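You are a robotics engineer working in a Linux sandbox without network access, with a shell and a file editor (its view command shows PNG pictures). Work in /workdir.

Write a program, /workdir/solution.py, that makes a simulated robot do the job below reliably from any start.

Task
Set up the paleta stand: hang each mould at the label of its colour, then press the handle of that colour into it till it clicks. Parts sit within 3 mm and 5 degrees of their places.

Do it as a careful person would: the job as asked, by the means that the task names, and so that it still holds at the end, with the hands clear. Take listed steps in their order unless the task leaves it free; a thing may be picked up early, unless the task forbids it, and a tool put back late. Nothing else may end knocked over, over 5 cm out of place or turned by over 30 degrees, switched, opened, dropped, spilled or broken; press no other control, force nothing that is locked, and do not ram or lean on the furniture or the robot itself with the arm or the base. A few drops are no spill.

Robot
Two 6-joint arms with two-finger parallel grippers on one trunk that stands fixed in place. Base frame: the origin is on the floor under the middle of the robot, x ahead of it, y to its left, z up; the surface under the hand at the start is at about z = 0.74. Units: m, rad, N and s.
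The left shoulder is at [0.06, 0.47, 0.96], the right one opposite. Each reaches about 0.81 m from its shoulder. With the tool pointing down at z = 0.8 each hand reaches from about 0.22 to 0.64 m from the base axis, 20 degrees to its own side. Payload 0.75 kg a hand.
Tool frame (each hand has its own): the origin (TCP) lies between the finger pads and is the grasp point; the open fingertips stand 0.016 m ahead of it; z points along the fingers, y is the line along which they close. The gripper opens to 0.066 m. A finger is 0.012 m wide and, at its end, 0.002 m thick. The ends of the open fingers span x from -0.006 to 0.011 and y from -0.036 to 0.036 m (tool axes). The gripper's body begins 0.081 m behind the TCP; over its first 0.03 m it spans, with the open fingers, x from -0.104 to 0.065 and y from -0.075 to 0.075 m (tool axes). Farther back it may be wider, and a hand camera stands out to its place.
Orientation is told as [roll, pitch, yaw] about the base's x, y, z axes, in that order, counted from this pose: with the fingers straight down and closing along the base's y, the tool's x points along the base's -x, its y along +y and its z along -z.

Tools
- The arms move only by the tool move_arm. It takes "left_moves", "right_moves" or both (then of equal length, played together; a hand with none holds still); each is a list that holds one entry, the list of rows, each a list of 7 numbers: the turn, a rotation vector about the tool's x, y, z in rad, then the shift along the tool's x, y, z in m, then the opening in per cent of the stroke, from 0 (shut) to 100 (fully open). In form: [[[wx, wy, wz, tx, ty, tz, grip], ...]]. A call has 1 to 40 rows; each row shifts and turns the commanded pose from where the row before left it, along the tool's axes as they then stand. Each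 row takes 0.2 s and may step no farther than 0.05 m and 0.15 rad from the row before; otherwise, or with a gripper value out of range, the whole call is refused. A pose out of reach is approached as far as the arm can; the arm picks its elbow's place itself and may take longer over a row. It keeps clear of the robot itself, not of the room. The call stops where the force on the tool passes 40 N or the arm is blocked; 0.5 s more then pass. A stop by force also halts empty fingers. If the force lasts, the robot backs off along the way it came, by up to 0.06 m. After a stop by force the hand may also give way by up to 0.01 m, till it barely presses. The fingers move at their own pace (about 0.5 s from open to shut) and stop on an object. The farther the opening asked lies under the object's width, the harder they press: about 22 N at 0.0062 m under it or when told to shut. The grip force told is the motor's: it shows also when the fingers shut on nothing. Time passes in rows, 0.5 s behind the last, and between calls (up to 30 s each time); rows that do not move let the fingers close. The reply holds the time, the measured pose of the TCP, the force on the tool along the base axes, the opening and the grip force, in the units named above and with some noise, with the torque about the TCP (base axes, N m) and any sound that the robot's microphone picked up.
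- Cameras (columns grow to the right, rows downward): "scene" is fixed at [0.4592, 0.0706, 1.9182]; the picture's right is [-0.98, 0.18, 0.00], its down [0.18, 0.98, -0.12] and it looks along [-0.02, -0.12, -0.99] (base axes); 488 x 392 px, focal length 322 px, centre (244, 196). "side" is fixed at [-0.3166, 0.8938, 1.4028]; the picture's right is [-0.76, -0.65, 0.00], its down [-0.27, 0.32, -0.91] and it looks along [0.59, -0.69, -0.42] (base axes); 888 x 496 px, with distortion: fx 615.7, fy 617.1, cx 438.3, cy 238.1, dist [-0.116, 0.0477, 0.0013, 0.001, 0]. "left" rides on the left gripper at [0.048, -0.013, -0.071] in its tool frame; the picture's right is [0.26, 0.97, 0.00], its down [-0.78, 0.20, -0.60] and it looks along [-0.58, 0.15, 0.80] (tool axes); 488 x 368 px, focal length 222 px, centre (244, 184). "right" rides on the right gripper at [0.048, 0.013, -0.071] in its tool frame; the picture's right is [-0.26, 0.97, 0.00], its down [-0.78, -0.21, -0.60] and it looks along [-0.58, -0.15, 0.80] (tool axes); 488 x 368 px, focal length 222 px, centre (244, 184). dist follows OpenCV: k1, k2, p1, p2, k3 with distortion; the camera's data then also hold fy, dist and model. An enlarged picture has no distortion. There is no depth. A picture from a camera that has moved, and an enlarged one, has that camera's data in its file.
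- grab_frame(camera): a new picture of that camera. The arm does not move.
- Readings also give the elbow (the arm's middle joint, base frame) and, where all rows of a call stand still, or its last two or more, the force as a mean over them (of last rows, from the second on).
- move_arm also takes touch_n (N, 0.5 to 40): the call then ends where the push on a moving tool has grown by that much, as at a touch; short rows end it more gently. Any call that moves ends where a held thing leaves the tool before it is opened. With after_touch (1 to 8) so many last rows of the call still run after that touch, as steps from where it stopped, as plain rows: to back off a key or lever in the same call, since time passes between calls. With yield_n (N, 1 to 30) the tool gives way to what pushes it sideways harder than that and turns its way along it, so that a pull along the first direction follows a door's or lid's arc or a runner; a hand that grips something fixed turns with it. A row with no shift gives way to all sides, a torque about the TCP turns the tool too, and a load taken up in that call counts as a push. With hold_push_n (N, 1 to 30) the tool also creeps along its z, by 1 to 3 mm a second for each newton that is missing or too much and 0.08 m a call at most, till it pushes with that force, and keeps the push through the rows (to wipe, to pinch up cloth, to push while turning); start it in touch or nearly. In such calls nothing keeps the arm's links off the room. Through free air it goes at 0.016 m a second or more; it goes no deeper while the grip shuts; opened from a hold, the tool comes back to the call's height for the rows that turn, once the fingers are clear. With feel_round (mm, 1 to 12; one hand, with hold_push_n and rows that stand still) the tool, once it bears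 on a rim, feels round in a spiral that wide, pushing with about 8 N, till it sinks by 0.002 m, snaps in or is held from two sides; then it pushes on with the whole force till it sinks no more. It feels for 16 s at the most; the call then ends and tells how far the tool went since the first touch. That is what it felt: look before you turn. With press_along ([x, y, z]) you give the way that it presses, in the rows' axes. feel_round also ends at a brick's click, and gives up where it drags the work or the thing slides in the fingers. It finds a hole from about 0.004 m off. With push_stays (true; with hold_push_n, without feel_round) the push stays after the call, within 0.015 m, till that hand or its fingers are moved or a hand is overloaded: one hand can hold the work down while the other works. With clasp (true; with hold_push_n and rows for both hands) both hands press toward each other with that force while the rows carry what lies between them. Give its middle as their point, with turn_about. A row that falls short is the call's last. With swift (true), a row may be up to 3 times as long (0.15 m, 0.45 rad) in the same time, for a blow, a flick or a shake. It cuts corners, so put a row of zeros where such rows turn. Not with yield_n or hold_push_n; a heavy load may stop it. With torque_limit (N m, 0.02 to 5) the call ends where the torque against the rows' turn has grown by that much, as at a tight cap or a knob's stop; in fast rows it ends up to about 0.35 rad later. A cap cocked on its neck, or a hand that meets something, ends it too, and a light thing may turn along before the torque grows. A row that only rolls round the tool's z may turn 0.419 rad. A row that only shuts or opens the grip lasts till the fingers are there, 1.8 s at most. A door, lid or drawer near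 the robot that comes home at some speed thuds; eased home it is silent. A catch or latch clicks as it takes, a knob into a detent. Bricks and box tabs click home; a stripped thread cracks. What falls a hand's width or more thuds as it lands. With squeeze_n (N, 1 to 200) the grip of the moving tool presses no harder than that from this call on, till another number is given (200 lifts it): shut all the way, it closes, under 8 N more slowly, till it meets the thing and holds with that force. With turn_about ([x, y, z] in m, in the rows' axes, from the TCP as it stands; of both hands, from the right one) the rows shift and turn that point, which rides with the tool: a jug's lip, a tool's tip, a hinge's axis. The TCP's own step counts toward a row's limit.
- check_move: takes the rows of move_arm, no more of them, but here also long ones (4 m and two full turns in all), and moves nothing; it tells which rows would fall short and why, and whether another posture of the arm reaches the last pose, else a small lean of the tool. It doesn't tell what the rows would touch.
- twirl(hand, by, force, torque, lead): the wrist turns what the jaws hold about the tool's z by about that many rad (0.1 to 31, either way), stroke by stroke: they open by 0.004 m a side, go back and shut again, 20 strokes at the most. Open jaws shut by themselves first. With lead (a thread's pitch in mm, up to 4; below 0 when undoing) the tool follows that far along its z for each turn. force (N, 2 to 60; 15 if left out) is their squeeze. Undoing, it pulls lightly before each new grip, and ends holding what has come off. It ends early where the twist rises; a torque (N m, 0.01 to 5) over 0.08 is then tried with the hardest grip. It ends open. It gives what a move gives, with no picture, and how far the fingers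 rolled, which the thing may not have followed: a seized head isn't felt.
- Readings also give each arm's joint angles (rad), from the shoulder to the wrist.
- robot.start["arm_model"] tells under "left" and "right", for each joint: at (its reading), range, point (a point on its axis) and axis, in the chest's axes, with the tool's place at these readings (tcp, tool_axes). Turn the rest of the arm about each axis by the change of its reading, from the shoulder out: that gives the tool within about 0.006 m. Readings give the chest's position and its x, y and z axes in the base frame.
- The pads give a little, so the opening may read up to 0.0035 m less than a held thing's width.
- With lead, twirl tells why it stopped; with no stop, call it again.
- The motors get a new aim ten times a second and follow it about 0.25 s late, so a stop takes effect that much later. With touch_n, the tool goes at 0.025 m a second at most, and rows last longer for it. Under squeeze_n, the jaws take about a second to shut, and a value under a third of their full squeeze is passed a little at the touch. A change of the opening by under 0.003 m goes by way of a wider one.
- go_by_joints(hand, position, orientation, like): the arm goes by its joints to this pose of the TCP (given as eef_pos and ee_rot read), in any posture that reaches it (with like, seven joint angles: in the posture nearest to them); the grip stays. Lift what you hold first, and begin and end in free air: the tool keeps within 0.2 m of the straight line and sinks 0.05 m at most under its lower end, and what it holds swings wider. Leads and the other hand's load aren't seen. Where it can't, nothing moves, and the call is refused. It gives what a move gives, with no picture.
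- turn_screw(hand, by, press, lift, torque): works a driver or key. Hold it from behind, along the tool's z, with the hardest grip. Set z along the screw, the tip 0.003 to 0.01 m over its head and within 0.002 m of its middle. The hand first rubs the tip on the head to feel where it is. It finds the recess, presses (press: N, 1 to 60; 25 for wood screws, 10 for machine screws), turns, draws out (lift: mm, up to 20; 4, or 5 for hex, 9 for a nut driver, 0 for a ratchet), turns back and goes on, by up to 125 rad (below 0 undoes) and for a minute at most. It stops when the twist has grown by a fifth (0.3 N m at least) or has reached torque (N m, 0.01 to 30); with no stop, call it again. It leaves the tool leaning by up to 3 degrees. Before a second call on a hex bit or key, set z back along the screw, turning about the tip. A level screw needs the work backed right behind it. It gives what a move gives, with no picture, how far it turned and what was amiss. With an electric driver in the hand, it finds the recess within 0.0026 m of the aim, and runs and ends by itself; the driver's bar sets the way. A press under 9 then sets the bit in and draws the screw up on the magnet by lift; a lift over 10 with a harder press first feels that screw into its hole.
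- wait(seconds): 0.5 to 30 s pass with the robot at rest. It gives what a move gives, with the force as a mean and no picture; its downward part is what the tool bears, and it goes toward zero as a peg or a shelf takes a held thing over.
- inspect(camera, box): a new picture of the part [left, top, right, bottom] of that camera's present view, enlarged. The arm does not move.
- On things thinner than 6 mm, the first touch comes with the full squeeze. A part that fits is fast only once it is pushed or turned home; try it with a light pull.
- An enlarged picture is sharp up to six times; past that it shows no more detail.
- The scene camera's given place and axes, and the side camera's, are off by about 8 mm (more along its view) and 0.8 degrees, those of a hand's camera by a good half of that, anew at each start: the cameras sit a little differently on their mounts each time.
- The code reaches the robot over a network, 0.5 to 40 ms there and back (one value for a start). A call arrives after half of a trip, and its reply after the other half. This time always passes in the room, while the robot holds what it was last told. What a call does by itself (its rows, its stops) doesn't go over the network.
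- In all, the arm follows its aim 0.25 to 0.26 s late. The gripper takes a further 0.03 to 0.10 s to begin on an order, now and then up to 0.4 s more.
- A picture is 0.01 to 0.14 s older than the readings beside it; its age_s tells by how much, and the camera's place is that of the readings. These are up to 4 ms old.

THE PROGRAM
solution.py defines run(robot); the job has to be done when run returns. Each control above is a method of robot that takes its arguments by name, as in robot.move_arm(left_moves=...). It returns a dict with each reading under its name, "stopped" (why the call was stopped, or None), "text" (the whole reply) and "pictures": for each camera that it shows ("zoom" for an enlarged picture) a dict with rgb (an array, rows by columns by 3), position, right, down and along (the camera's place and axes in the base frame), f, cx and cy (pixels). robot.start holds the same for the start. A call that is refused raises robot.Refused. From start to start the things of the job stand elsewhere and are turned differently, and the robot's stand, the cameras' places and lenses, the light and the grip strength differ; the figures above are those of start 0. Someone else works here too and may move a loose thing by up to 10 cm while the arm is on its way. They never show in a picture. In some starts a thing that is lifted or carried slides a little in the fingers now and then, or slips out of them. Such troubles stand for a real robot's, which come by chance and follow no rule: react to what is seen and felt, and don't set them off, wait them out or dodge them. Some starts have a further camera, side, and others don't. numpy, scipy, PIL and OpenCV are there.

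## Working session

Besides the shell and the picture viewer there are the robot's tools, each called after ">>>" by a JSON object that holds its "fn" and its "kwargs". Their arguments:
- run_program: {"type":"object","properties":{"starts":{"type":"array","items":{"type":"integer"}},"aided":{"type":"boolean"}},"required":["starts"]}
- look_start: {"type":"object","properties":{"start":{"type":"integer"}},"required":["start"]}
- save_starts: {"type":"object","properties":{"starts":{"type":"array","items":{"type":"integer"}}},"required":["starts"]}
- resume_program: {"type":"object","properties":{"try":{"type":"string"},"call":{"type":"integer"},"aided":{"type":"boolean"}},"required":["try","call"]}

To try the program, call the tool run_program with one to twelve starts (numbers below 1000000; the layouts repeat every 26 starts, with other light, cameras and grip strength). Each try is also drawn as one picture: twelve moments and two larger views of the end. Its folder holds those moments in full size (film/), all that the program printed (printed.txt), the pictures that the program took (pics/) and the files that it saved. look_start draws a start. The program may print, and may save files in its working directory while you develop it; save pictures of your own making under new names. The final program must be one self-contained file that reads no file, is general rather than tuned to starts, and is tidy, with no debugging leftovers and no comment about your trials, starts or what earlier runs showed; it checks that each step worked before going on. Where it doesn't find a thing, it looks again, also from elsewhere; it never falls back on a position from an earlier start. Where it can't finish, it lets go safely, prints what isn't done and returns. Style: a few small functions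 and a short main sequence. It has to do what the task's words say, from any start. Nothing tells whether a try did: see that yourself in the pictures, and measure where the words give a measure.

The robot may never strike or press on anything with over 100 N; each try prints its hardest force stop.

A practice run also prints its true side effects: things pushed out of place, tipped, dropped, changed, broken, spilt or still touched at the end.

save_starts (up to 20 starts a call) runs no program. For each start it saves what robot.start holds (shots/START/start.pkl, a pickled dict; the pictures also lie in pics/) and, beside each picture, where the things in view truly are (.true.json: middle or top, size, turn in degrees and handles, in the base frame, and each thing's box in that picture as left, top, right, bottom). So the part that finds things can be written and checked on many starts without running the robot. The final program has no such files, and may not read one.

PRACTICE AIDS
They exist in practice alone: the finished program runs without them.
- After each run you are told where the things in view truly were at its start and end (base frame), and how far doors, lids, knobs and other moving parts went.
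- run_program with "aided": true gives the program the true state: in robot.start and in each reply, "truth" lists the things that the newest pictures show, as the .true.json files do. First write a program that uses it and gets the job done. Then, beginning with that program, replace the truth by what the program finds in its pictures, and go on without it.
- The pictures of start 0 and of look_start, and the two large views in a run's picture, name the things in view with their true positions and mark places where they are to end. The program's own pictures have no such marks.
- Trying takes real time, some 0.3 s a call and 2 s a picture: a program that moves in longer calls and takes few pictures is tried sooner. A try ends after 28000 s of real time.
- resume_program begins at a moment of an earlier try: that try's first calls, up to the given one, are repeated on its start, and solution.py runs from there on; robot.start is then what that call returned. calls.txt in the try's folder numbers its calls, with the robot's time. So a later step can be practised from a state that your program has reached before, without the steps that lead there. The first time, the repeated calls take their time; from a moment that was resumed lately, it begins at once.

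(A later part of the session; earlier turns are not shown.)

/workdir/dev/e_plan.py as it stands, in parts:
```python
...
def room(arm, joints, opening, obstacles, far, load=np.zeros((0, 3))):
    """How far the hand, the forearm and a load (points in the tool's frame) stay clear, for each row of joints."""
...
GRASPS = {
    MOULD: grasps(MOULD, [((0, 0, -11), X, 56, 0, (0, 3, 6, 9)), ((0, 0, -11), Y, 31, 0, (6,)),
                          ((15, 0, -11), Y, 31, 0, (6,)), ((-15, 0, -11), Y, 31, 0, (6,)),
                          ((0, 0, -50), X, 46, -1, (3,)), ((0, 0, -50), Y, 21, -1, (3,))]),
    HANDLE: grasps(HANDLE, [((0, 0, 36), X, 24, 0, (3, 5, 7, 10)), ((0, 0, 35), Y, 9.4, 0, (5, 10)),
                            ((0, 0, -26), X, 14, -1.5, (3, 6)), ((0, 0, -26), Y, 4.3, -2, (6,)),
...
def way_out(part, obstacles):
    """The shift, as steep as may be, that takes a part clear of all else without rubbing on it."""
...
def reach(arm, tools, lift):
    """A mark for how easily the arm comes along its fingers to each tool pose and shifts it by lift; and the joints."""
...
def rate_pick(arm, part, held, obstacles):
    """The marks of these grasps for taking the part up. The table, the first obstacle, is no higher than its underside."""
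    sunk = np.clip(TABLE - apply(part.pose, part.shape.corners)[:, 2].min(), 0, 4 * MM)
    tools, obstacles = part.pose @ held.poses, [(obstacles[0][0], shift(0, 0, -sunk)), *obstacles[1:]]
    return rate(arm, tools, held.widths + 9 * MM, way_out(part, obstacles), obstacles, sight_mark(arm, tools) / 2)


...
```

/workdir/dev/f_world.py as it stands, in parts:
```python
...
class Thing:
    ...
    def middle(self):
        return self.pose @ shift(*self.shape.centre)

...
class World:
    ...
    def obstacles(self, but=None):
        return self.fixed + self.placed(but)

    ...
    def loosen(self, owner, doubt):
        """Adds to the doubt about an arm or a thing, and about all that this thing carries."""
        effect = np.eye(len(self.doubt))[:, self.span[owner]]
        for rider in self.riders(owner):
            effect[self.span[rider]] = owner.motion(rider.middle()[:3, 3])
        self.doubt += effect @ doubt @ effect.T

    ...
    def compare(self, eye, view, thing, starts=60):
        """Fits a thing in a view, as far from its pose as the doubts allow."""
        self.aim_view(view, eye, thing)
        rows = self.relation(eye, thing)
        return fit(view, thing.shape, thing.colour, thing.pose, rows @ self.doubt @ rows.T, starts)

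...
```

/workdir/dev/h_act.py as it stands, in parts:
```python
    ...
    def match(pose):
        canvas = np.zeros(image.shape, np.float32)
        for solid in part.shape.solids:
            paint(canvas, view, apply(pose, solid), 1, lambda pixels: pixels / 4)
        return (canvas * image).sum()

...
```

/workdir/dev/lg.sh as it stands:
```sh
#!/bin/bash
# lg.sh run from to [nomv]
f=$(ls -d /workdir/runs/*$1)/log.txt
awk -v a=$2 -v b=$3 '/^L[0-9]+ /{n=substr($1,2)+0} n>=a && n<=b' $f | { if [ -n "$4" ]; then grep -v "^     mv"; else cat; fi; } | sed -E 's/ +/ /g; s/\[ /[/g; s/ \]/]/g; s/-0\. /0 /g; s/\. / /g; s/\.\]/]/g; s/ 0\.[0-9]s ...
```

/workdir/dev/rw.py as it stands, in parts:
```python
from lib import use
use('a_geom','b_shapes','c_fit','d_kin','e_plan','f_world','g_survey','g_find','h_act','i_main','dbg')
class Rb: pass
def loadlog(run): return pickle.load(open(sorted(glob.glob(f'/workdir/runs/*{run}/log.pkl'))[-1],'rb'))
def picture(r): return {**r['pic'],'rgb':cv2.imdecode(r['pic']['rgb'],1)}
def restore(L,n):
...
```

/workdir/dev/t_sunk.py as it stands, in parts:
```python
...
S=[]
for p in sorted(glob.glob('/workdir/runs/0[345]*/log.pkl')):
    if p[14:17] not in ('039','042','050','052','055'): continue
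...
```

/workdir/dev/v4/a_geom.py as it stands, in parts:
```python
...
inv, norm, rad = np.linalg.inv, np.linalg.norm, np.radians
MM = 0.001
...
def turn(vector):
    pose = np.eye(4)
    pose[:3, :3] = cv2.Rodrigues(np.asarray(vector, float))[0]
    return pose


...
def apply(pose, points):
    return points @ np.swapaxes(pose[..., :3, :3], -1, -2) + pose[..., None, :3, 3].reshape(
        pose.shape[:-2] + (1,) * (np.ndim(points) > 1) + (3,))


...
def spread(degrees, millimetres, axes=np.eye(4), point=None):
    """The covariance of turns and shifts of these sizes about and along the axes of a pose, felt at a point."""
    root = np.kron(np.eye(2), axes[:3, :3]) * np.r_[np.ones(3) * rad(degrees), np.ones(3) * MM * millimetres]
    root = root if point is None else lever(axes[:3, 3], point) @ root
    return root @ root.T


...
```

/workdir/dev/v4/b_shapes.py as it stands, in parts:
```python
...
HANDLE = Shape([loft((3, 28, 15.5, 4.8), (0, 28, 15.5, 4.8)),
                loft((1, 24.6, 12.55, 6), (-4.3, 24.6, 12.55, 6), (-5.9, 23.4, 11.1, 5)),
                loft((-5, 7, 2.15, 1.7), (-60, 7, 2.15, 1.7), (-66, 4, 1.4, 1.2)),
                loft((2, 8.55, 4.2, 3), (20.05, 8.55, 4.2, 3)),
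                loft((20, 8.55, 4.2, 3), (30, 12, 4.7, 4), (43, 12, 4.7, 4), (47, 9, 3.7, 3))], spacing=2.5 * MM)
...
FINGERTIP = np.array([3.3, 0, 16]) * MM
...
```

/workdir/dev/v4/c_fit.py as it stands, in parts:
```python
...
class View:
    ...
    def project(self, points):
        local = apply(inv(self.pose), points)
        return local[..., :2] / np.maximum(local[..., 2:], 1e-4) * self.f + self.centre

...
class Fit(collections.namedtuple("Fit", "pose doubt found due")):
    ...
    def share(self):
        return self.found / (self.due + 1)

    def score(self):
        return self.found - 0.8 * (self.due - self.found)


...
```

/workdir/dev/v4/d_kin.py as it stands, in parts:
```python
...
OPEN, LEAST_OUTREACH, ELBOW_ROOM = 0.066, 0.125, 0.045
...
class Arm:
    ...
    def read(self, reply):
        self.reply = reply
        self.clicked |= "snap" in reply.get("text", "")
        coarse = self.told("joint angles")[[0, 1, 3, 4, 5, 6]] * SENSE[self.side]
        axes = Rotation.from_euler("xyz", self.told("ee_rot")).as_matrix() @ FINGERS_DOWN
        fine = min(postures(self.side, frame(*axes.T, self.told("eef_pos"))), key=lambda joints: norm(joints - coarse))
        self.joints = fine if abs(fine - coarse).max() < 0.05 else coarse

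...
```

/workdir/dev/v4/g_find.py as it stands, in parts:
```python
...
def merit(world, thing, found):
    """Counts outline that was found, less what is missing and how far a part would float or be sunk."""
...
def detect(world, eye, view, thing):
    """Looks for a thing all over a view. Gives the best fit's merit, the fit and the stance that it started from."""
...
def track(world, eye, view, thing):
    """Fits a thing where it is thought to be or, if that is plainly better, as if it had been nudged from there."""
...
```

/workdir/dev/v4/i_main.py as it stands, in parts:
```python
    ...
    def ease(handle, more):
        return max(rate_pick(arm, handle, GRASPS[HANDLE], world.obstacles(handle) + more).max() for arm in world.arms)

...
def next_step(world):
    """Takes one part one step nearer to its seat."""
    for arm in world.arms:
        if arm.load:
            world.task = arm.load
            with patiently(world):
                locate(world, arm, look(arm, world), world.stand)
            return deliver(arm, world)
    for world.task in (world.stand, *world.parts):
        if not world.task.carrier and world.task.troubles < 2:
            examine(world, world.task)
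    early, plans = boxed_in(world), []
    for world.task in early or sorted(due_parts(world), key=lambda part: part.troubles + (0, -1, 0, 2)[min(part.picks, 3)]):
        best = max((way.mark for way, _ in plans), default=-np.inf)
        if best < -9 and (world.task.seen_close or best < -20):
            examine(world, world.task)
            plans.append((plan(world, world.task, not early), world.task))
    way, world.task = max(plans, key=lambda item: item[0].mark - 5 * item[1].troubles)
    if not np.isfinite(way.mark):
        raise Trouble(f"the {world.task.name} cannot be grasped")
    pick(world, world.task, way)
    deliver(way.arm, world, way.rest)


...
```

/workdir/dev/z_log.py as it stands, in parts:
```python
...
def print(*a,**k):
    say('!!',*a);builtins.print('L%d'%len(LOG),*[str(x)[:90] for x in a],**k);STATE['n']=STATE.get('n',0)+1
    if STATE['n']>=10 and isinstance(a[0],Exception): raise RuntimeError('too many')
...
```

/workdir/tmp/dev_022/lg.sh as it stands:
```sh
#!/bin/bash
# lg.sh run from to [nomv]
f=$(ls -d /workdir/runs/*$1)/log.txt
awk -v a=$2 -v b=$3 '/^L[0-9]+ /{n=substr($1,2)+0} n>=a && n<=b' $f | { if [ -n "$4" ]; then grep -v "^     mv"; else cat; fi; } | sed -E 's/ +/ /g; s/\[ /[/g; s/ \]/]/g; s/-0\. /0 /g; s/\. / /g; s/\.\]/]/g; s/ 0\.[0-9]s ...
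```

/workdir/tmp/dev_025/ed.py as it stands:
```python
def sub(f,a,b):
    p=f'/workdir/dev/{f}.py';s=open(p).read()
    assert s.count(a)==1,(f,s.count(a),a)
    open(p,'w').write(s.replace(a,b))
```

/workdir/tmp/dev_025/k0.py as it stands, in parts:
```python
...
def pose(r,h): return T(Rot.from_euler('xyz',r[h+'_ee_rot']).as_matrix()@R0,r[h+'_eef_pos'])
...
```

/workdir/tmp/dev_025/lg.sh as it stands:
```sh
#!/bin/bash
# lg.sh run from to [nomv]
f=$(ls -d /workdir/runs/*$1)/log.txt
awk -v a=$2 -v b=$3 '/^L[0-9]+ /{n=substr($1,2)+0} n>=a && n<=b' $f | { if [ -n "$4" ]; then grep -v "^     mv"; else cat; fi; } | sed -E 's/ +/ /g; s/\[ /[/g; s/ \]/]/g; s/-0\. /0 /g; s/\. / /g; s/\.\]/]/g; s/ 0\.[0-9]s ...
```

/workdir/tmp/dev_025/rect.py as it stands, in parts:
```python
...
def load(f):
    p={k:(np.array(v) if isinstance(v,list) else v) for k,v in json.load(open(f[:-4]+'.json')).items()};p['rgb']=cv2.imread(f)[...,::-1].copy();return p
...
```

```bash
cd /workdir/dev; W=220 ./lg.sh 057_start4050 0 8 x; cat > t_cg.py <<'EOF'
exec(open('/workdir/dev/rw.py').read())
np.set_printoptions(precision=3,suppress=True,linewidth=200)
def desc(G,wd): return 'w%d p%d z%d'%(wd*1000,np.degrees(np.arccos(np.clip(-G[2,2],-1,1))),apply(G,FINGERTIP)[2]*1000)+('^' if G[2,0]>0 else 'v')
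for run,ns in (('057_start4050',(5,102,110)),('057_start3036',(6,102))):
  L=loadlog(run)
  for n in ns:
    w,arm,v=restore(L,n);p=w.handles['white'];G=GRASPS[HANDLE];obs=w.obstacles(p);lift=way_out(p,obs)
    print(run,n,p.middle()[:3,3],'axis',p.pose[:3,2],'x',p.pose[:3,0],'way_out',lift,'leaflet',w.leaflet.pose[:2,3])
    names=['fix%d'%k for k in range(len(w.fixed))]+[t.name for t in w.things if t is not p and t.pose is not None]
    for arm in w.arms:
        pk=rate_pick(arm,p,G,obs);tools=p.pose@G.poses;ease,J=reach(arm,tools,lift);ok=np.flatnonzero(np.isfinite(ease))
        if not len(ok): continue
        op=(G.widths+9*MM).clip(0,OPEN)[ok]
        R=np.array([[room(arm,J[ok,s],op,[o],5*MM) for s in range(5)] for o in obs])*1000
        worst=R.min((0,1));print('  ',arm.side,'best',pk.max().round(1),'reachable',len(ok))
        for i in np.argsort(-worst)[:5]:
            k=ok[i];print('      ',desc(G.poses[k],G.widths[k]),'ease %.1f'%ease[k],[(names[o],int(R[o,:,i].argmin()),round(R[o,:,i].min(),1)) for o in range(len(obs)) if R[o,:,i].min()<2])
EOF
python3 t_cg.py 2>&1 | sed 's/np.float64//g'; python3 - <<'EOF'
import pickle,cv2,numpy as np
L=pickle.load(open('/workdir/runs/057_start4050/log.pkl','rb'));A=pickle.load(open('/workdir/runs/057_start3036/log.pkl','rb'))
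ims=[cv2.resize(cv2.imdecode(r['pic']['rgb'],1),(488,368))[...,::-1] for r in (L[3],L[4],L[5],A[7],A[9],A[105])]
cv2.imwrite('/tmp/cg.png',np.vstack([np.hstack(ims[:3]),np.hstack(ims[3:])]))
EOF
```

```text
L0 SURVEY [le 133/133 m133] [st 518/524 m514] [ho 184/226 m150] [bo 268/324 m224] [gm 97/113 m88] [pm 102/112 m98] [ym 95/112 m84] [wm 106/112 m104] [gh 74/74 m68] [ph 92/93 m80] [yh 128/128 m133] [wh 104/106 m98]
L1 l t0 d [-1.5 1.2 -0.3 -5.3 -1.9 5.2] st:167/184 bo:168/191 gm:68/71 ym:86/97
L2 r t0 d [1.7 2 -3.2 -6.9 1.4 3.9] st:191/210 ho:103/154 gh:68/78 yh:109/110 wh:72/82
## peek
L3 l t43 d [0.6 0 -0.2 -0.8 4.5 -2.4] bo:174/174 gm:46/51 pm:88/89 wm:72/74 E[-1 -2 1] tilt 91/90
 examined pm pm:88/89
## peek
L4 r t50 d [-0.4 -0.1 0.2 -2.3 -7.9 -0.3] ho:92/127 gh:61/67 ph:93/103 yh:69/71 E[-6 -3 0] tilt 6/6
 examined gh gh:68/74
## peek
L5 r t53 d [0 -0.4 0.6 -0.8 1.7 -1.1] st:138/149 ho:127/166 ph:21/27 yh:45/46 wh:70/121 E[-5 -4 0] tilt 86/82
 examined wh wh:70/121 wh:99/123 [wh 15/31 m0]
## pick gm l-4 w56 p45^ [508.9 248.8 765.6]
L6 l t68 d [-0.4 0.2 -0.2 -0.7 -0.1 -0.9] st:86/123 bo:68/83 pm:131/132 ym:46/55 wm:121/139 gm:109/110 E[-2 -1 0] tilt 90/90
L7 l t70 d [-0.1 0.2 -0.7 -2.9 -2.9 -1.5] bo:43/76 pm:56/58 ym:96/102 wm:97/103 gm:115/118 E[-2 -1 0] tilt 90/90
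L8 l t72 d [0.1 0 0 -0.2 0.1 0] bo:26/45 ym:58/62 wm:67/76 gm:119/120 E[-2 -1 0] tilt 90/90
057_start4050 5 [ 0.568 -0.215  0.763] axis [0.311 0.948 0.063] x [-0.257  0.148 -0.955] way_out [0.026 0.    0.07 ] leaflet [ 0.658 -0.053]
   right best -inf reachable 304
       w9 p90 z-1v ease -4.8 [('stand', 2, (-2.6))]
       w9 p90 z-1v ease -0.1 [('stand', 2, (-2.7))]
       w9 p90 z-1v ease -1.8 [('stand', 2, (-2.8))]
       w9 p90 z-1v ease 0.0 [('stand', 2, (-3.0))]
       w9 p90 z-1v ease 0.0 [('stand', 2, (-3.4))]
057_start4050 102 [ 0.568 -0.215  0.763] axis [0.295 0.955 0.04 ] x [-0.589  0.215 -0.779] way_out [0.    0.    0.095] leaflet [ 0.658 -0.053]
   right best -inf reachable 343
       w9 p90 z-1v ease -1.2 [('stand', 2, (-0.4))]
       w14 p97 z-25v ease -0.4 [('stand', 2, (-2.3)), ('holder', 1, (-2.0))]
       w9 p90 z-1v ease -0.3 [('stand', 2, (-2.9)), ('white mould', 2, (-0.9))]
       w9 p90 z-1v ease -0.9 [('stand', 2, (-3.4)), ('white mould', 2, (-0.4))]
       w56 p105 z0v ease -0.2 [('fix0', 2, (-4.1)), ('stand', 3, (-3.4)), ('holder', 1, (0.1))]
057_start4050 110 [ 0.568 -0.215  0.763] axis [0.291 0.956 0.047] x [-0.503  0.195 -0.842] way_out [0.029 0.    0.08 ] leaflet [ 0.656 -0.053]
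   right best -inf reachable 345
       w9 p90 z-1v ease -1.1 [('stand', 2, (-3.1)), ('white mould', 2, (-1.9))]
       w14 p90 z-44^ ease 0.0 [('stand', 2, (-1.0)), ('holder', 2, (-5.6)), ('white mould', 2, (-3.4))]
       w14 p90 z-26v ease 0.0 [('fix0', 2, (-0.5)), ('stand', 2, (-5.8)), ('holder', 2, (-1.3)), ('yellow mould', 2, (-3.4)), ('white mould', 2, (-0.3)), ('yellow handle', 2, (-6.7))]
       w14 p90 z-26v ease 0.0 [('stand', 2, (-3.7)), ('holder', 2, (-2.3)), ('yellow mould', 2, (-4.5)), ('white mould', 2, (-4.6)), ('yellow handle', 3, (-6.9))]
       w56 p105 z0v ease 0.0 [('fix0', 2, (-6.0)), ('stand', 3, (-4.2)), ('holder', 1, (0.5)), ('white mould', 4, (-7.3))]
057_start3036 6 [ 0.567 -0.207  0.76 ] axis [0.267 0.961 0.074] x [-0.958  0.257  0.128] way_out [0.028 0.016 0.032] leaflet [ 0.656 -0.043]
   right best -7.5 reachable 272
       w14 p97 z-25v ease -3.0 [('holder', 2, (1.1))]
       w14 p90 z-26^ ease 0.0 [('stand', 3, (-0.6)), ('holder', 2, (1.4))]
       w14 p97 z-25^ ease -2.3 [('holder', 2, (-0.9))]
       w14 p82 z-44v ease -0.4 [('stand', 3, (-1.2)), ('holder', 2, (-1.6))]
       w14 p97 z-25^ ease -2.2 [('holder', 2, (-1.6))]
057_start3036 102 [ 0.567 -0.207  0.762] axis [0.268 0.954 0.136] x [-0.872  0.18   0.456] way_out [0.    0.    0.085] leaflet [ 0.656 -0.044]
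   right best -1.9 reachable 219
       w14 p90 z-26v ease -1.4 []
       w14 p90 z-26^ ease -1.2 []
       w14 p82 z-26^ ease -2.1 []
       w14 p75 z-45v ease -7.0 [('holder', 2, (1.2))]
       w14 p75 z-45^ ease -3.8 [('holder', 2, (1.3)), ('white mould', 2, (1.2))]
```

View /tmp/cg.png

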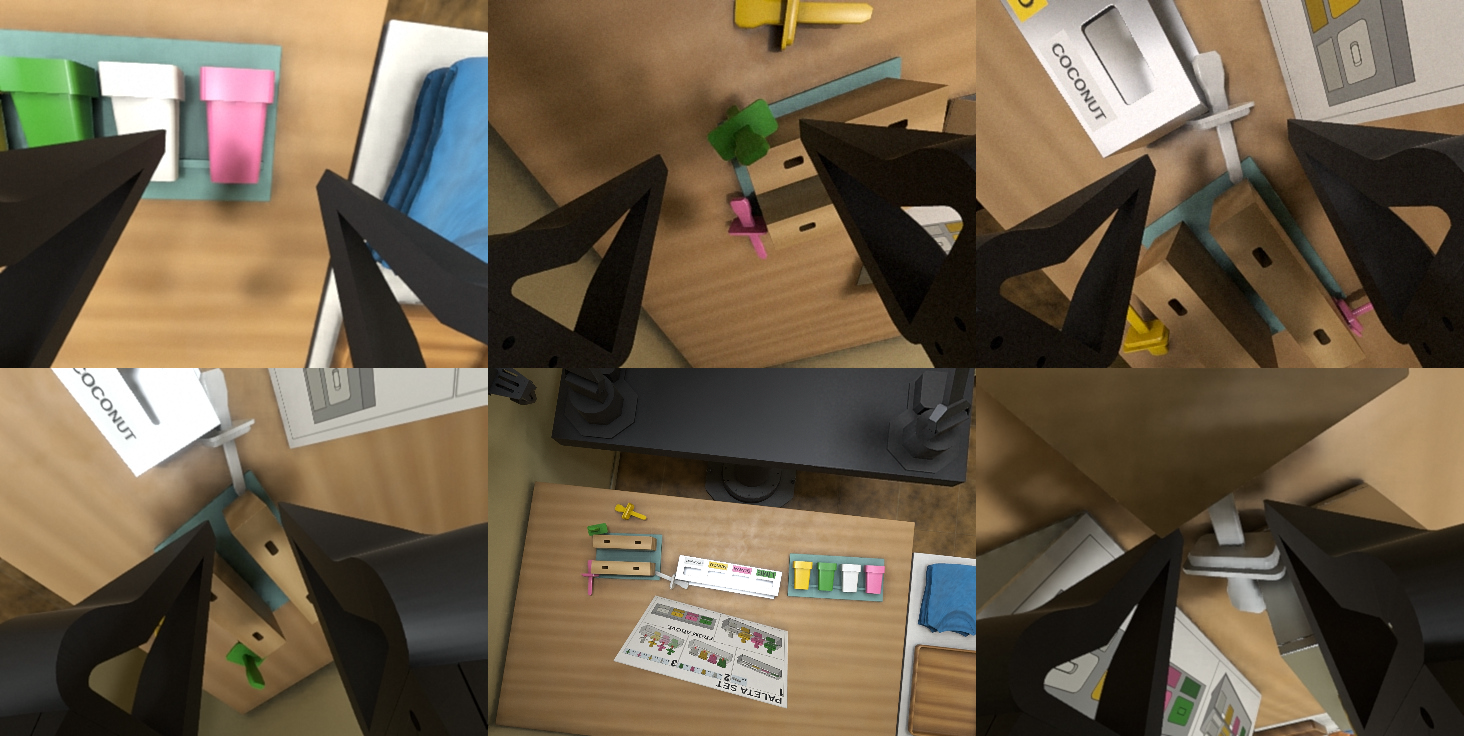

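```bash
cd /workdir/dev; cat g_find.py; grep -n "def \|^class " c_fit.py; sed -n '/^def spread/,/^def /p' a_geom.py c_fit.py
```

```text
# ---------------------------------------------------------------- finding things

def upright(height, axis=X, degrees=0):
    return shift(0, 0, TABLE + height * MM) @ turn(axis * rad(degrees))


FLAT, FIRM, LEANING = spread((0.05, 0.05, 5), (10, 10, 0.2)), spread((1.5, 1.5, 6), (6, 6, 1.5)), spread(8, (6, 6, 5))
STANCES = {
    **{shape: [(upright(0), FLAT)] for shape in (STAND, HOLDER, BOARD)},
    LEAFLET: [(upright(10, X, 59), spread((1, 1, 4), (15, 15, 3)))],
    MOULD: [*((pose, FIRM) for pose in (*RESTS[MOULD], upright(88), upright(0, X, 180), upright(25.5, X, 90))),
            (upright(19, X, 90), LEANING)],
    HANDLE: [*((pose, FIRM) for pose in (*RESTS[HANDLE], lying(HANDLE, X, 78), upright(85.5))),
             *((pose, LEANING) for pose in (lying(HANDLE, X, 90), lying(HANDLE, X, 105), lying(HANDLE, Y, 90), upright(66),
                                            upright(66, X, 15), upright(66, Y, 15)))],
}


def paint(canvas, view, points, value, warp=lambda pixels: pixels):
    if (apply(inv(view.pose), points)[:, 2] > 0).any():
        pixels = warp(view.project(points)).clip(-4000, 4000)
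        cv2.fillConvexPoly(canvas, cv2.convexHull((pixels * 16).astype(np.int32)), value, shift=4)


def evidence(world, view, thing, colour):
    """For each pixel: up to 1 where a colour shows that nothing else explains, -1 where it is plainly absent."""
    unsure = 0.85 * np.max([view.mask(other) for other in COLOURS], 0) * (colour == "teal") - 1
    for shape, pose in view.hiders:
        for solid in shape.solids:
            if apply(pose, solid)[:, 2].max() > TABLE + 0.015:
                paint(unsure, view, apply(pose, solid), -0.15)
    explained = np.zeros(unsure.shape, np.uint8)
    others = [(t, t.pose) for t in world.things if thing not in (t, t.carrier) and t.pose is not None]
    for other, pose in others + [(arm.load, arm.tool() @ arm.grip) for arm in world.arms if arm.load]:
        alike = other.colour == colour or other is world.leaflet or (other is world.stand and colour == "white")
        for points in other.shape.solids if alike else [p for p, tint in other.shape.outlines if tint == colour]:
            paint(explained, view, apply(pose, points), 1)
    return np.where(cv2.dilate(explained, np.ones((5, 5))), np.float32(-0.15), np.maximum(2 * view.mask(colour) - 1, unsure))


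def patches(world, view, image, radius, count=6):
    """The places over the table with the most evidence for a thing of that radius, leaving out much larger areas."""
    xs, ys = np.arange(world.front, 0.95, 0.002), np.arange(world.right, world.left - 0.04, 0.002)
    points = np.stack(np.broadcast_arrays(xs[:, None], ys, TABLE + 0.03), -1)
    pixels = view.project(points)
    flat = sample(image, pixels).clip(0) * view.inside(pixels)
    _, labels, sizes, _ = cv2.connectedComponentsWithStats(cv2.erode(np.uint8(flat > 0), np.ones((2, 2))))
    too_large = (labels > 0) & (sizes[labels, cv2.CC_STAT_AREA] * 0.002 ** 2 > 5 * radius ** 2)
    density = cv2.GaussianBlur(flat * ~too_large, (0, 0), 0.3 * radius / 0.002) * world.on_table(points, -radius)
    spots, least = [], max(0.01, 0.05 * density.max())
    while density.max() > least and len(spots) < count:
        spots.append(points.reshape(-1, 3)[density.argmax()])
        density[norm(points - spots[-1], axis=2) < 0.9 * radius] = 0
    return spots


def layers(world, thing, colour):
    """The faces and solids of a thing that show a colour (1), and those that may hide it (0), in painting order."""
    faces = [(points, 1) for points, tint in thing.shape.outlines if tint == colour]
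    if not faces:
        return [(solid, 1) for solid in thing.shape.solids]
    above = [(solid, 0) for solid in thing.shape.solids if solid[:, 2].max() > faces[0][0][0, 2] + MM]
    riders = [(apply(SEATS[part.colour], solid), 1) for part in world.riders(thing) if part.colour == colour
              for solid in part.shape.solids if solid[:, 2].min() > -0.03]
    return faces + above + riders


def stencil(view, painted, pose, warp):
    """Where a thing in this pose shows a colour (1), with a fringe in which it should not (below 0)."""
    canvas = np.zeros((69, 69), np.float32)
    for points, value in painted:
        paint(canvas, view, apply(pose, points), value, warp)
    return 1.4 * canvas - 0.4 * cv2.dilate(canvas, np.ones((5, 5)))


def candidates(world, view, thing, count=16):
    """The stances (pose and doubt), among all there are, in which a thing's colours best match the picture."""
    shape, ranked = thing.shape, []
    colours = [thing.colour] if thing.colour else [tint for _, tint in shape.outlines if tint not in (None, "white")]
    images = {colour: evidence(world, view, thing, colour) for colour in colours}
    for spot in patches(world, view, np.max(list(images.values()), 0), shape.radius):
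        middle = view.project(spot)
        scale = 28 * norm(spot - view.pose[:3, 3]) / view.f / shape.radius
        warp = np.c_[np.eye(2) * scale, 54 - middle * scale]
        crops = {colour: cv2.warpAffine(cv2.blur(image, (int(1 / scale) + 1,) * 2), warp, (109, 109), borderValue=-0.15)
                 for colour, image in images.items()}
        for stance, doubt in STANCES[shape]:
            found = []
            for angle in rad(np.arange(0, 360, 7.5)):
                pose = turn(Z * angle) @ stance
                centre = apply(pose, shape.centre)
                pose = shift(*view.on_level(middle, centre[2]) - centre) @ pose
                scores = sum(cv2.matchTemplate(crop, stencil(
                    view, layers(world, thing, colour), pose, lambda pixels: (pixels - middle) * scale + 34), cv2.TM_CCORR)
                    for colour, crop in crops.items())
                _, score, _, corner = cv2.minMaxLoc(scores)
                there = view.on_level(middle + (np.array(corner) - 20) / scale, centre[2])
                found.append((score, shift(*there - apply(pose, shape.centre)) @ pose, doubt))
            ranked += [f for k, f in enumerate(found) if f[0] > max(found[k - 1][0], found[(k + 1) % len(found)][0], 0)]
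    return [item[1:] for item in sorted(ranked, key=lambda item: -item[0]) if world.on_table(item[1][:3, 3], -0.04)][:count]


def merit(world, thing, found):
    """Counts outline that was found, less what is missing and how far a part would float or be sunk."""
    astray = 0
    if thing.shape in PART_POINTS:
        points = apply(found.pose, PART_POINTS[thing.shape])
        clear = distance(points, [item for item in world.obstacles() if item[0] not in PART_POINTS])
        stick = (PART_POINTS[thing.shape][:, 2] < -6 * MM) & (thing.shape is HANDLE)
        afloat = clear[stick].min() if stick.any() and found.pose[2, 2] > 0.8 else clear.min()
        astray = max(afloat, -2 * clear[~stick].min(), TABLE - points[:, 2].min(), 3 * MM)
    return found.score() - astray / MM


def may_be_seated(world, eye, view, thing):
    """Whether a part could be in its seat; for a handle, whether a hand sees that something covers its mould's mouth."""
    if thing not in world.parts or world.stand.pose is None:
        return False
    mould = world.moulds[thing.colour]
    if thing is mould or thing.carrier:
        return True
    pose, thing.pose = thing.pose, None
    covered = eye in world.arms and thing.picks and mould.carrier and world.compare(eye, view, mould).share() < 0.85
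    thing.pose = pose
    return covered


def detect(world, eye, view, thing):
    """Looks for a thing all over a view. Gives the best fit's merit, the fit and the stance that it started from."""
    def attempt(pose, doubt, starts):
        world.place(thing, pose, doubt)
        found = world.compare(eye, view, thing, starts)
        thing.correct(gap(thing.middle(), found.pose @ shift(*thing.shape.centre)) * [0, 0, 1, 1, 1, 0])
        return merit(world, thing, found) + 0.06 * found.found * (doubt is FIRM), found, (thing.pose, doubt)

    doubt, poses = world.doubt.copy(), [t.pose for t in world.things]
    seat_open = may_be_seated(world, eye, view, thing)
    world.aim_view(view, eye, thing)
    stances = candidates(world, view, thing)
    if seat_open:
        stances.append((world.seat(thing), spread(4, 3)))
    tries = sorted((attempt(*stance, 24) for stance in stances), key=lambda t: -t[0])
    tries += [attempt(*stance, 60) for _, _, stance in tries[:3]]
    world.doubt = doubt
    for other, pose in zip(world.things, poses):
        other.pose = pose
    return max(tries, key=lambda t: t[0], default=(-np.inf, None, None))


def track(world, eye, view, thing):
    """Fits a thing where it is thought to be or, if that is plainly better, as if it had been nudged from there."""
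    here, doubt = world.compare(eye, view, thing), world.doubt.copy()
    if here.share() < 0.85 and here.due > 20 and not thing.carrier:
        world.loosen(thing, spread(8, (6, 6, 2)) if thing in world.parts else FLAT)
        if eye in world.arms:
            world.loosen(eye, np.diag(np.repeat([0, 3 * MM], [6, 3]) ** 2))
        nudged_fit = world.compare(eye, view, thing)
        if nudged_fit.share() > here.share() + 0.08 and nudged_fit.score() > here.score() + 6:
            return nudged_fit
        world.doubt = doubt
    return here


def locate(world, eye, view, thing):
    """Confirms a thing's pose in a view, or finds the thing anew, or forgets a pose that is plainly wrong.

    A part in its seat is given up only if it is plainly seen elsewhere. Tells whether the thing was seen.
    """
    here = None if thing.pose is None else track(world, eye, view, thing)
    enough = 0.45 if thing.carrier else 0.6 if thing.seen_close and eye is world.eye else 0.8
    if here is None or (here.due > 20 and here.share() < enough):
        mark, found, stance = detect(world, eye, view, thing)
        needed = 10 if here is None else max(merit(world, thing, here), 25 * bool(thing.carrier)) + 15
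        plain = mark > needed and found.share() > (0.72 if thing.colour == "white" else 0.62)
        if plain and not (thing.carrier and norm(gap(thing.pose, found.pose)[3:]) < 0.02):
            thing.carrier, thing.seen_close, here = None, False, found
            world.place(thing, *stance)
    if here is not None and here.share() > 0.5 and here.found > 12:
        world.accept(eye, thing, here)
        if thing.shape is MOULD and not thing.carrier and world.in_seat(thing):
            world.fasten(thing)
        return True
    if here is not None and here.share() < 0.4 and here.due > 30 and not thing.carrier and thing is not world.leaflet:
        world.forget(thing)
    return False
5:def ramp(value, low, high):
9:class View:
12:    def __init__(self, picture, pose=None, gains=1):
19:    def mask(self, colour):
24:            def hue(middle, half, soft):
38:    def project(self, points):
42:    def inside(self, pixels, margin=2):
45:    def on_level(self, pixels, z):
51:    def hidden(self, points, grow=1 * MM):
62:def camera_pose(picture):
66:def sample(image, pixels):
71:def colour_gains(picture):
81:def visible_edges(view, shape, pose):
102:def edge_marks(view, pixels, normal, tints, reach):
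125:def outline(view, shape, pose, colour, reach):
145:class Fit(collections.namedtuple("Fit", "pose doubt found due")):
148:    def share(self):
151:    def score(self):
155:def tempered(found, centre, guess, doubt):
164:def fit(view, shape, colour, guess, doubt, starts=60):
def spread(degrees, millimetres, axes=np.eye(4), point=None):
    """The covariance of turns and shifts of these sizes about and along the axes of a pose, felt at a point."""
    root = np.kron(np.eye(2), axes[:3, :3]) * np.r_[np.ones(3) * rad(degrees), np.ones(3) * MM * millimetres]
    root = root if point is None else lever(axes[:3, 3], point) @ root
    return root @ root.T


# ---------------------------------------------------------------- shapes

def ring(z, half_x, half_y, radius=0.0, x=0.0, y=0.0):
```

```bash
cd /workdir/dev; sed -n '/^def tempered/,$p' c_fit.py; cat > t_roll.py <<'EOF'
exec(open('/workdir/dev/rw.py').read())
np.set_printoptions(precision=2,suppress=True,linewidth=200)
for run,n in (('057_start4050',5),('057_start3036',6),('057_start3036',7),('057_start3036',103)):
    L=loadlog(run)
    for back in (0,1):
        w,arm,v=restore(L,n);p=w.handles['white']
        if back: p.pose=L[n-1]['poses'][p.name]
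        w.loosen(p,spread(8,(6,6,2)));d0=w.doubt.copy();p0=p.pose
        f=w.compare(arm,v,p);print(run,n,back,'%d/%d'%(f.found,f.due),'x',f.pose[:3,0],'z',f.pose[:3,2],'merit %.0f'%merit(w,p,f))
        for roll in (-60,-30,30,60,90):
            p.pose=p0@turn(Z*rad(roll));t0=time.time();f=w.compare(arm,v,p);print('    roll',roll,'%d/%d'%(f.found,f.due),'x',f.pose[:3,0],'z',f.pose[:3,2],'merit %.0f'%merit(w,p,f),'%.1fs'%(time.time()-t0))
        p.pose=p0;w.loosen(p,spread((0,0,40),0,p.pose));t0=time.time();f=w.compare(arm,v,p,200);print('    wide','%d/%d'%(f.found,f.due),'x',f.pose[:3,0],'z',f.pose[:3,2],'merit %.0f'%merit(w,p,f),'%.1fs'%(time.time()-t0))
EOF
python3 t_roll.py
```

```text
def tempered(found, centre, guess, doubt):
    """A fit counts for less against its guess the less of its outline was found."""
    learnt = inv(found.doubt) - inv(doubt)
    damping = inv(np.eye(6) + learnt @ spread(1.2, 1) * (0.2 + 5 * ramp(found.share(), 0.85, 0.5)) ** 2)
    left = inv(inv(doubt) + damping @ learnt)
    step = left @ damping @ inv(found.doubt) @ gap(guess @ centre, found.pose @ centre)
    return found._replace(pose=nudged(guess @ centre, step) @ inv(centre), doubt=(left + left.T) / 2)


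def fit(view, shape, colour, guess, doubt, starts=60):
    """Moves the shape onto its edges in the view, from many starts within the covariance doubt round the guess.

    A seventh unknown is how far blur has swollen the outline.
    """
    centre, stiff = shift(*shape.centre), block_diag(inv(doubt), 0.35 ** -2)
    scatter = np.random.default_rng(0).standard_normal((starts, 7)) @ np.linalg.cholesky(inv(stiff)).T
    middle = guess @ centre
    unsure = norm(np.std(scatter[:, :6], axis=0) * np.repeat([shape.radius / 2, 1], 3))
    reach = int(np.clip(2 * unsure * view.f / norm(middle[:3, 3] - view.pose[:3, 3]), 16, 45))
    for reach, count, blurs in ((reach, starts, (5, 3.5, 2.5, 1.7, 1.2)), (8, starts // 4, (3, 2, 1.4, 1)), (4, 1, (1.3, 1, 0.8))):
        slope, offsets, trust, counts, weight, due = outline(view, shape, middle @ inv(centre), colour, reach)
        slope, back, steps = np.c_[slope, due], np.r_[gap(middle, guess @ centre), 0], scatter[:max(count, 1)]
        size = np.sqrt(np.square(steps @ slope.T).sum(1) / (len(slope) + 1) + 1e-9)
        steps = steps * (np.linspace(0, 0.55 * reach, len(steps)) / size).clip(0, 4)[:, None]
        for blur in blurs:
            near = trust * np.exp(-0.5 * ((offsets - (steps @ slope.T)[..., None]) / blur) ** 2)
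            target, best = (near ** 2 * offsets).sum(2) / ((near ** 2).sum(2) + 1e-12), near.max(2)
            weighed = slope.T * (best * weight)[:, None] / (1 + blur ** 2)
            left = inv(weighed @ slope + stiff)
            steps = (left @ (weighed @ target[..., None] + (stiff @ back)[:, None]))[..., 0]
        k = (best @ weight - 0.12 * (((steps - back) @ stiff) * (steps - back)).sum(1)).argmax()
        middle = nudged(middle, steps[k, :6])
    found = (counts * (abs(offsets - (slope @ steps[k])[:, None]) < 1.5)).max(1, initial=0)
    return tempered(Fit(middle @ inv(centre), left[k, :6, :6], weight @ (found * due), weight @ due), centre, guess, doubt)
057_start4050 5 0 98/123 x [-0.62  0.23 -0.75] z [0.29 0.95 0.05] merit 72
    roll -60 116/129 x [ 0.79 -0.16 -0.59] z [0.28 0.95 0.12] merit 104 0.0s
    roll -30 107/124 x [ 0.65 -0.13 -0.75] z [0.29 0.95 0.08] merit 91 0.0s
    roll 30 97/122 x [-0.76  0.27 -0.59] z [0.29 0.96 0.08] merit 74 0.0s
    roll 60 101/120 x [-0.91  0.3  -0.29] z [0.28 0.95 0.1 ] merit 82 0.0s
    roll 90 113/127 x [-0.89  0.2   0.42] z [0.28 0.95 0.14] merit 100 0.0s
    wide 107/122 x [-0.82  0.3  -0.49] z [0.28 0.95 0.11] merit 93 0.1s
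057_start4050 5 1 99/123 x [-0.62  0.23 -0.75] z [0.29 0.95 0.05] merit 74
    roll -60 118/129 x [ 0.79 -0.16 -0.6 ] z [0.29 0.95 0.12] merit 106 0.0s
    roll -30 107/124 x [ 0.65 -0.13 -0.75] z [0.29 0.95 0.08] merit 92 0.0s
    roll 30 100/123 x [-0.75  0.27 -0.6 ] z [0.29 0.96 0.07] merit 78 0.0s
    roll 60 101/120 x [-0.91  0.3  -0.29] z [0.28 0.96 0.1 ] merit 82 0.0s
    roll 90 113/127 x [-0.89  0.2   0.42] z [0.28 0.95 0.14] merit 100 0.0s
    wide 104/122 x [-0.81  0.28 -0.51] z [0.28 0.96 0.08] merit 86 0.0s
057_start3036 6 0 118/123 x [-0.96  0.25  0.15] z [0.27 0.95 0.15] merit 112
    roll -60 113/126 x [-0.83  0.29 -0.47] z [0.27 0.96 0.11] merit 100 0.0s
    roll -30 120/128 x [-0.91  0.29 -0.29] z [0.27 0.96 0.12] merit 112 0.0s
    roll 30 124/130 x [-0.81  0.15  0.57] z [0.27 0.95 0.14] merit 116 0.0s
    roll 60 123/129 x [-0.72  0.11  0.68] z [0.27 0.95 0.13] merit 113 0.0s
    roll 90 99/125 x [-0.44  0.01  0.9 ] z [0.28 0.95 0.12] merit 68 0.0s
    wide 116/128 x [-0.94  0.23  0.26] z [0.26 0.96 0.07] merit 103 0.0s
057_start3036 6 1 112/127 x [-0.95  0.25  0.18] z [0.26 0.96 0.06] merit 97
    roll -60 109/122 x [-0.83  0.29 -0.48] z [0.27 0.95 0.12] merit 91 0.0s
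    roll -30 116/130 x [-0.91  0.3  -0.29] z [0.27 0.95 0.13] merit 103 0.0s
    roll 30 114/129 x [-0.85  0.19  0.5 ] z [0.26 0.96 0.08] merit 92 0.0s
    roll 60 105/120 x [-0.71  0.11  0.7 ] z [0.28 0.95 0.13] merit 81 0.0s
    roll 90 61/102 x [ 0.21 -0.17  0.96] z [0.28 0.95 0.11] merit 5 0.0s
    wide 115/130 x [-0.94  0.24  0.24] z [0.26 0.96 0.07] merit 100 0.0s
057_start3036 7 0 92/98 x [-0.9   0.2   0.39] z [0.26 0.96 0.13] merit 86
    roll -60 86/97 x [-0.64  0.23 -0.74] z [0.28 0.96 0.05] merit 70 0.0s
    roll -30 82/96 x [-0.85  0.28 -0.44] z [0.27 0.96 0.07] merit 68 0.0s
    roll 30 96/100 x [-0.84  0.18  0.51] z [0.27 0.96 0.12] merit 90 0.0s
    roll 60 90/108 x [-0.67  0.22  0.71] z [ 0.3   0.95 -0.01] merit 66 0.0s
    roll 90 90/101 x [ 0.47 -0.17  0.87] z [0.3  0.95 0.03] merit 69 0.0s
    wide 95/100 x [-0.86  0.18  0.47] z [0.27 0.96 0.12] merit 89 0.1s
057_start3036 7 1 93/98 x [-0.9   0.2   0.38] z [0.26 0.96 0.13] merit 86
    roll -60 88/98 x [-0.64  0.23 -0.74] z [0.28 0.96 0.05] merit 72 0.0s
    roll -30 82/97 x [-0.85  0.28 -0.45] z [0.27 0.96 0.07] merit 68 0.0s
    roll 30 96/100 x [-0.85  0.18  0.5 ] z [0.27 0.96 0.12] merit 90 0.0s
    roll 60 93/102 x [-0.73  0.14  0.67] z [0.28 0.95 0.1 ] merit 81 0.0s
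    roll 90 90/101 x [ 0.47 -0.17  0.87] z [0.3  0.95 0.03] merit 69 0.0s
    wide 95/100 x [-0.86  0.18  0.47] z [0.27 0.96 0.12] merit 89 0.1s
057_start3036 103 0 101/107 x [-0.88  0.17  0.44] z [0.25 0.96 0.14] merit 93
    roll -60 92/103 x [-0.79  0.31 -0.52] z [0.25 0.95 0.19] merit 81 0.0s
    roll -30 99/103 x [-0.97  0.24  0.08] z [0.25 0.95 0.17] merit 93 0.0s
    roll 30 101/118 x [-0.76  0.01  0.65] z [0.27 0.92 0.3 ] merit 84 0.0s
    roll 60 83/106 x [-0.46 -0.07  0.88] z [0.25 0.95 0.21] merit 56 0.0s
    roll 90 86/109 x [ 0.56 -0.3   0.77] z [0.27 0.95 0.18] merit 61 0.0s
    wide 101/107 x [-0.88  0.17  0.43] z [0.25 0.96 0.14] merit 93 0.1s
057_start3036 103 1 102/107 x [-0.88  0.17  0.44] z [0.25 0.96 0.14] merit 95
    roll -60 91/103 x [-0.8   0.31 -0.52] z [0.25 0.95 0.19] merit 78 0.0s
    roll -30 99/103 x [-0.97  0.24  0.09] z [0.25 0.95 0.17] merit 94 0.0s
    roll 30 102/118 x [-0.76  0.01  0.65] z [0.27 0.92 0.3 ] merit 86 0.0s
    roll 60 83/106 x [-0.46 -0.07  0.88] z [0.25 0.95 0.2 ] merit 58 0.0s
    roll 90 85/109 x [ 0.56 -0.3   0.77] z [0.26 0.95 0.18] merit 60 0.0s
    wide 101/107 x [-0.88  0.17  0.43] z [0.25 0.96 0.13] merit 94 0.1s
```

```bash
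cd /workdir/dev; cmp ../solution.py final_candidate_5.py && echo clean; mkdir -p v5; cp a_geom.py b_shapes.py c_fit.py d_kin.py e_plan.py f_world.py g_survey.py g_find.py h_act.py i_main.py v5/
python3 - <<'EOF'
from ed import sub
sub('g_find','''    """Fits a thing where it is thought to be or, if that is plainly better, as if it had been nudged from there."""
    here, doubt = world.compare(eye, view, thing), world.doubt.copy()
    if here.share() < 0.85 and here.due > 20 and not thing.carrier:
''','''    """Fits a thing where it is thought to be or, if that is plainly better, as if it had been nudged from there.

    A handle that has only been seen from afar may also lie rolled about its stick.
    """
    def rolled(degrees):
        thing.pose = pose @ turn(Z * rad(degrees))
        found = world.compare(eye, view, thing)
        return found.score() - 10 * bool(degrees), found, thing.pose

    here, doubt, pose = world.compare(eye, view, thing), world.doubt.copy(), thing.pose
    may_roll = thing.shape is HANDLE and eye in world.arms and not thing.seen_close
    if here.share() < (0.92 if may_roll else 0.85) and here.due > 20 and not thing.carrier:
''')
sub('g_find','''        nudged_fit = world.compare(eye, view, thing)
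        if nudged_fit.share() > here.share() + 0.08 and nudged_fit.score() > here.score() + 6:
            return nudged_fit
        world.doubt = doubt
''','''        _, other, thing.pose = max(map(rolled, range(-75, 91, 15) if may_roll else [0]), key=lambda item: item[0])
        if other.share() > here.share() + 0.08 and other.score() > here.score() + 6:
            return other
        world.doubt, thing.pose = doubt, pose
''')
sub('i_main','''    if not np.isfinite(way.mark):
''','''    if not np.isfinite(way.mark):
        world.task.seen_close = False
''')
EOF
cat > t_roll2.py <<'EOF'
import sys
src=open('/workdir/dev/rw.py').read()
if sys.argv[1]=='old': src=src.replace("'g_find'","'v5/g_find'")
exec(src)
import re
res={}
for p in sorted(glob.glob('/workdir/runs/0[345]*/log.pkl')):
    if p[14:17] not in ('033','039','042','050','052','055','057'): continue
    L=pickle.load(open(p,'rb'));txt=open(p[:-3]+'txt').read().split('\n');n=0;todo=[];picks={}
    if 'table' not in L[-1]: continue
    for line in txt:
        m=re.match(r'L(\d+) ',line)
        if m: n=int(m.group(1))
        m=re.match(r'  examined (\w)h ',line)
        if m and L[n]['side']: todo.append((n,m.group(1)))
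        m=re.match(r'## pick (\w)h ',line)
        if m: picks.setdefault(m.group(1),[]).append(n)
    for n,c in todo:
        w,arm,v=restore(L,n);t=next(h for k,h in w.handles.items() if k[0]==c)
        if t.pose is None or t.carrier: continue
        later=[k for k in picks.get(c,[]) if k>=n]
        ref=L[min(later[0]+3,len(L)-1)]['poses'][t.name] if later else None
        t0=time.time();f=track(w,arm,v,t)
        err=None if ref is None else round(float(np.degrees(np.arccos(min(abs(f.pose[:3,0]@ref[:3,0]),1)))))
        res[p[14:-8],n,c]=(int(f.found),int(f.due),err,f.pose[:3,0].round(2).tolist(),round(time.time()-t0,1))
pickle.dump(res,open(f'/tmp/roll_{sys.argv[1]}.pkl','wb'))
EOF
OMP_NUM_THREADS=1 timeout 400 python3 t_roll2.py old & OMP_NUM_THREADS=1 timeout 400 python3 t_roll2.py new; wait; python3 - <<'EOF'
import pickle
A,B=(pickle.load(open(f'/tmp/roll_{k}.pkl','rb')) for k in('old','new'));print(len(A),max(v[4] for v in B.values()))
for k in A:
    if A[k][:4]!=B[k][:4]: print(k,A[k][:4],B[k][:4])
print('big errors',[(k,B[k][:3]) for k in B if (B[k][2] or 0)>20])
EOF
```

```text
clean
106 0.6
('033_start98', 91, 'w') (51, 120, 78, [-0.69, 0.18, 0.7]) (90, 99, 78, [0.01, 0.13, 0.99])
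('039_start251', 4, 'g') (102, 129, 46, [0.69, 0.23, -0.68]) (114, 130, 14, [0.84, 0.49, -0.22])
('050_start1033', 4, 'p') (55, 62, 0, [0.95, -0.32, -0.0]) (73, 73, 4, [0.94, -0.33, -0.07])
('057_start4050', 5, 'w') (99, 123, None, [-0.62, 0.22, -0.75]) (116, 129, None, [0.79, -0.16, -0.59])
big errors [(('033_start98', 91, 'w'), (90, 99, 78))]
```

```bash
cd /workdir/dev; W=200 ./lg.sh 033_start98 88 100 x; cat > t_roll3.py <<'EOF'
exec(open('/workdir/dev/rw.py').read())
np.set_printoptions(precision=2,suppress=True,linewidth=200)
L=loadlog('033_start98');w,arm,v=restore(L,91);p=w.handles['white'];print('before',p.middle()[:3,3],p.pose[:3,0],p.pose[:3,2])
print([t for t in L[91]['truth'] if t['name']=='white paleta handle'])
f=track(w,arm,v,p);print(f.found,f.due,apply(f.pose,HANDLE.centre),f.pose[:3,0],f.pose[:3,2],merit(w,p,f))
m,g,_=detect(w,arm,v,p);print(g.found,g.due,apply(g.pose,HANDLE.centre),g.pose[:3,0],g.pose[:3,2],m)
for n in range(92,98):
    P=L[n]['poses'][p.name]
    if P is not None: print(n,apply(P,HANDLE.centre),P[:3,0],P[:3,2])
c=v.project(apply(f.pose,HANDLE.centre)).astype(int);im=np.ascontiguousarray(v.rgb[max(c[1]-70,0):c[1]+70,max(c[0]-70,0):c[0]+70]).astype(np.uint8)
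cv2.imwrite('/tmp/r3.png',cv2.resize(picture(L[91])['rgb'][max(c[1]-70,0):c[1]+70,max(c[0]-70,0):c[0]+70,::-1],None,fx=4,fy=4))
EOF
python3 t_roll3.py
```

```text
L88 l t340 d [0.1 0 0 -0.1 -0.3 -0.8] ym:53/62 wm:54/56 wh:17/45 st:36/47 st:47/60 [st 41/54 m30] load:22/25 d[0 -0.1 0.1 -0.1 0 -0] E[-2 11 -0] tilt 1/2 rel[-2 -2 -0] 1.1s
L89 l t342 d [0 0 0 0 -0.2 0.1] ym:49/55 wm:55/56 wh:16/43 st:39/48 st:39/49 [st 37/66 m14] load:22/25 d[0 0 0 0 0 0] E[-3 11 0] tilt 1/2 rel[-2 -2 0] 1.1s
## let_go
L90 l t352 d [0 -0.1 0 -0.3 -0.1 -0.1] st:69/88 pm:37/37 ym:44/50 wm:40/41 wh:12/40 gh:28/41 E[-2 14 -1] tilt 1/0
## peek
L91 r t361 d [0 0.2 0.1 -1.4 0.4 -0.1] st:75/94 ho:116/151 wm:35/52 ph:37/39 wh:51/120 E[3 2 -4] tilt 97/92
 examined wh wh:51/120 wh:59/119 [wh 27/35 m18]
## pick ph r-4 w24 p67^ [601.7 -444.8 764.9]
L92 r t368 d [0.1 0.4 -0.2 -1.1 0.7 -1.3] ho:35/49 ph:103/109 E[6 13 2] tilt 91/91
L93 r t370 d [0 -0.1 0.1 1.5 0.2 2.4] ho:19/28 ph:83/87 E[6 13 2] tilt 91/91
L94 r t372 d [0 0.1 0 -0.5 0.1 -1.2] ph:58/66 E[6 13 3] tilt 91/91
L95 r t374 d [0 0 0 -0.1 0.1 -0.1] ph:44/54 ph:42/54 E[6 13 3] tilt 91/91
L96 r t376 d [0 0 0 0 0 0] ho:32/47 load:50/53 d[0 -0.5 -0.6 -1.3 0.4 -0.4] E[6 13 3] tilt 92/92 rel[7 0 3]
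## press
L97 r t383 d [0.2 0 0 0 0.8 -1] pm:59/65 gh:30/30 st:91/91 load:50/52 d[0 -0.4 0.1 -0.3 -0.2 0.1] E[-2 13 -1] tilt 1/1 rel[-1 0 -1]
L98 r t384 d [0.1 -0.1 0 0.1 0.4 0.9] pm:37/42 st:68/68 load:46/52 d[-0.1 0.2 0.1 0.3 0 -0.1] E[-1 13 1] tilt 1/1 rel[-1 0 1]
L99 r t386 d [-0.1 0 0 0.2 0 0.1] pm:53/62 gh:19/20 st:70/70 load:46/52 d[-0.1 0.1 0 0.1 0 -0.1] E[-1 13 1] tilt 1/1 rel[-1 0 1]
L100 r t390 d [0.1 0.1 0 0 0 0] pm:20/20 st:64/64 load:40/41 d[0 -0.1 -0.1 0.1 0.1 -0.3] E[-1 13 1] tilt 1/1 rel[-1 0 1]
## let_go
before [ 0.58 -0.21  0.76] [-0.68  0.2   0.71] [ 0.17  0.98 -0.12]
[{'name': 'white paleta handle', 'centre': [0.575, -0.207, 0.768], 'size': [0.056, 0.031, 0.113], 'yaw': 81.0, 'tilt': 92, 'foot_top_z': [0.739, 0.798]}]
90.96660315184519 99.3245418231558 [ 0.58 -0.2   0.76] [0.01 0.13 0.99] [ 0.13  0.98 -0.13] 76.58207026432015
25.376649062713135 45.87724683623249 [ 0.67 -0.23  0.82] [ 0.96 -0.29  0.  ] [-0. -0.  1.] 7.49876978766044
92 [ 0.54 -0.13  0.83] [-0.05 -1.    0.02] [0.04 0.02 1.  ]
93 [ 0.54 -0.13  0.83] [-0.05 -1.    0.03] [0.04 0.02 1.  ]
94 [ 0.54 -0.13  0.83] [-0.05 -1.    0.03] [0.04 0.02 1.  ]
95 [ 0.54 -0.13  0.83] [-0.05 -1.    0.03] [0.04 0.02 1.  ]
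96 [ 0.54 -0.13  0.83] [-0.05 -1.    0.03] [0.04 0.02 1.  ]
97 [ 0.54 -0.13  0.83] [-0.05 -1.    0.03] [0.04 0.02 1.  ]
```

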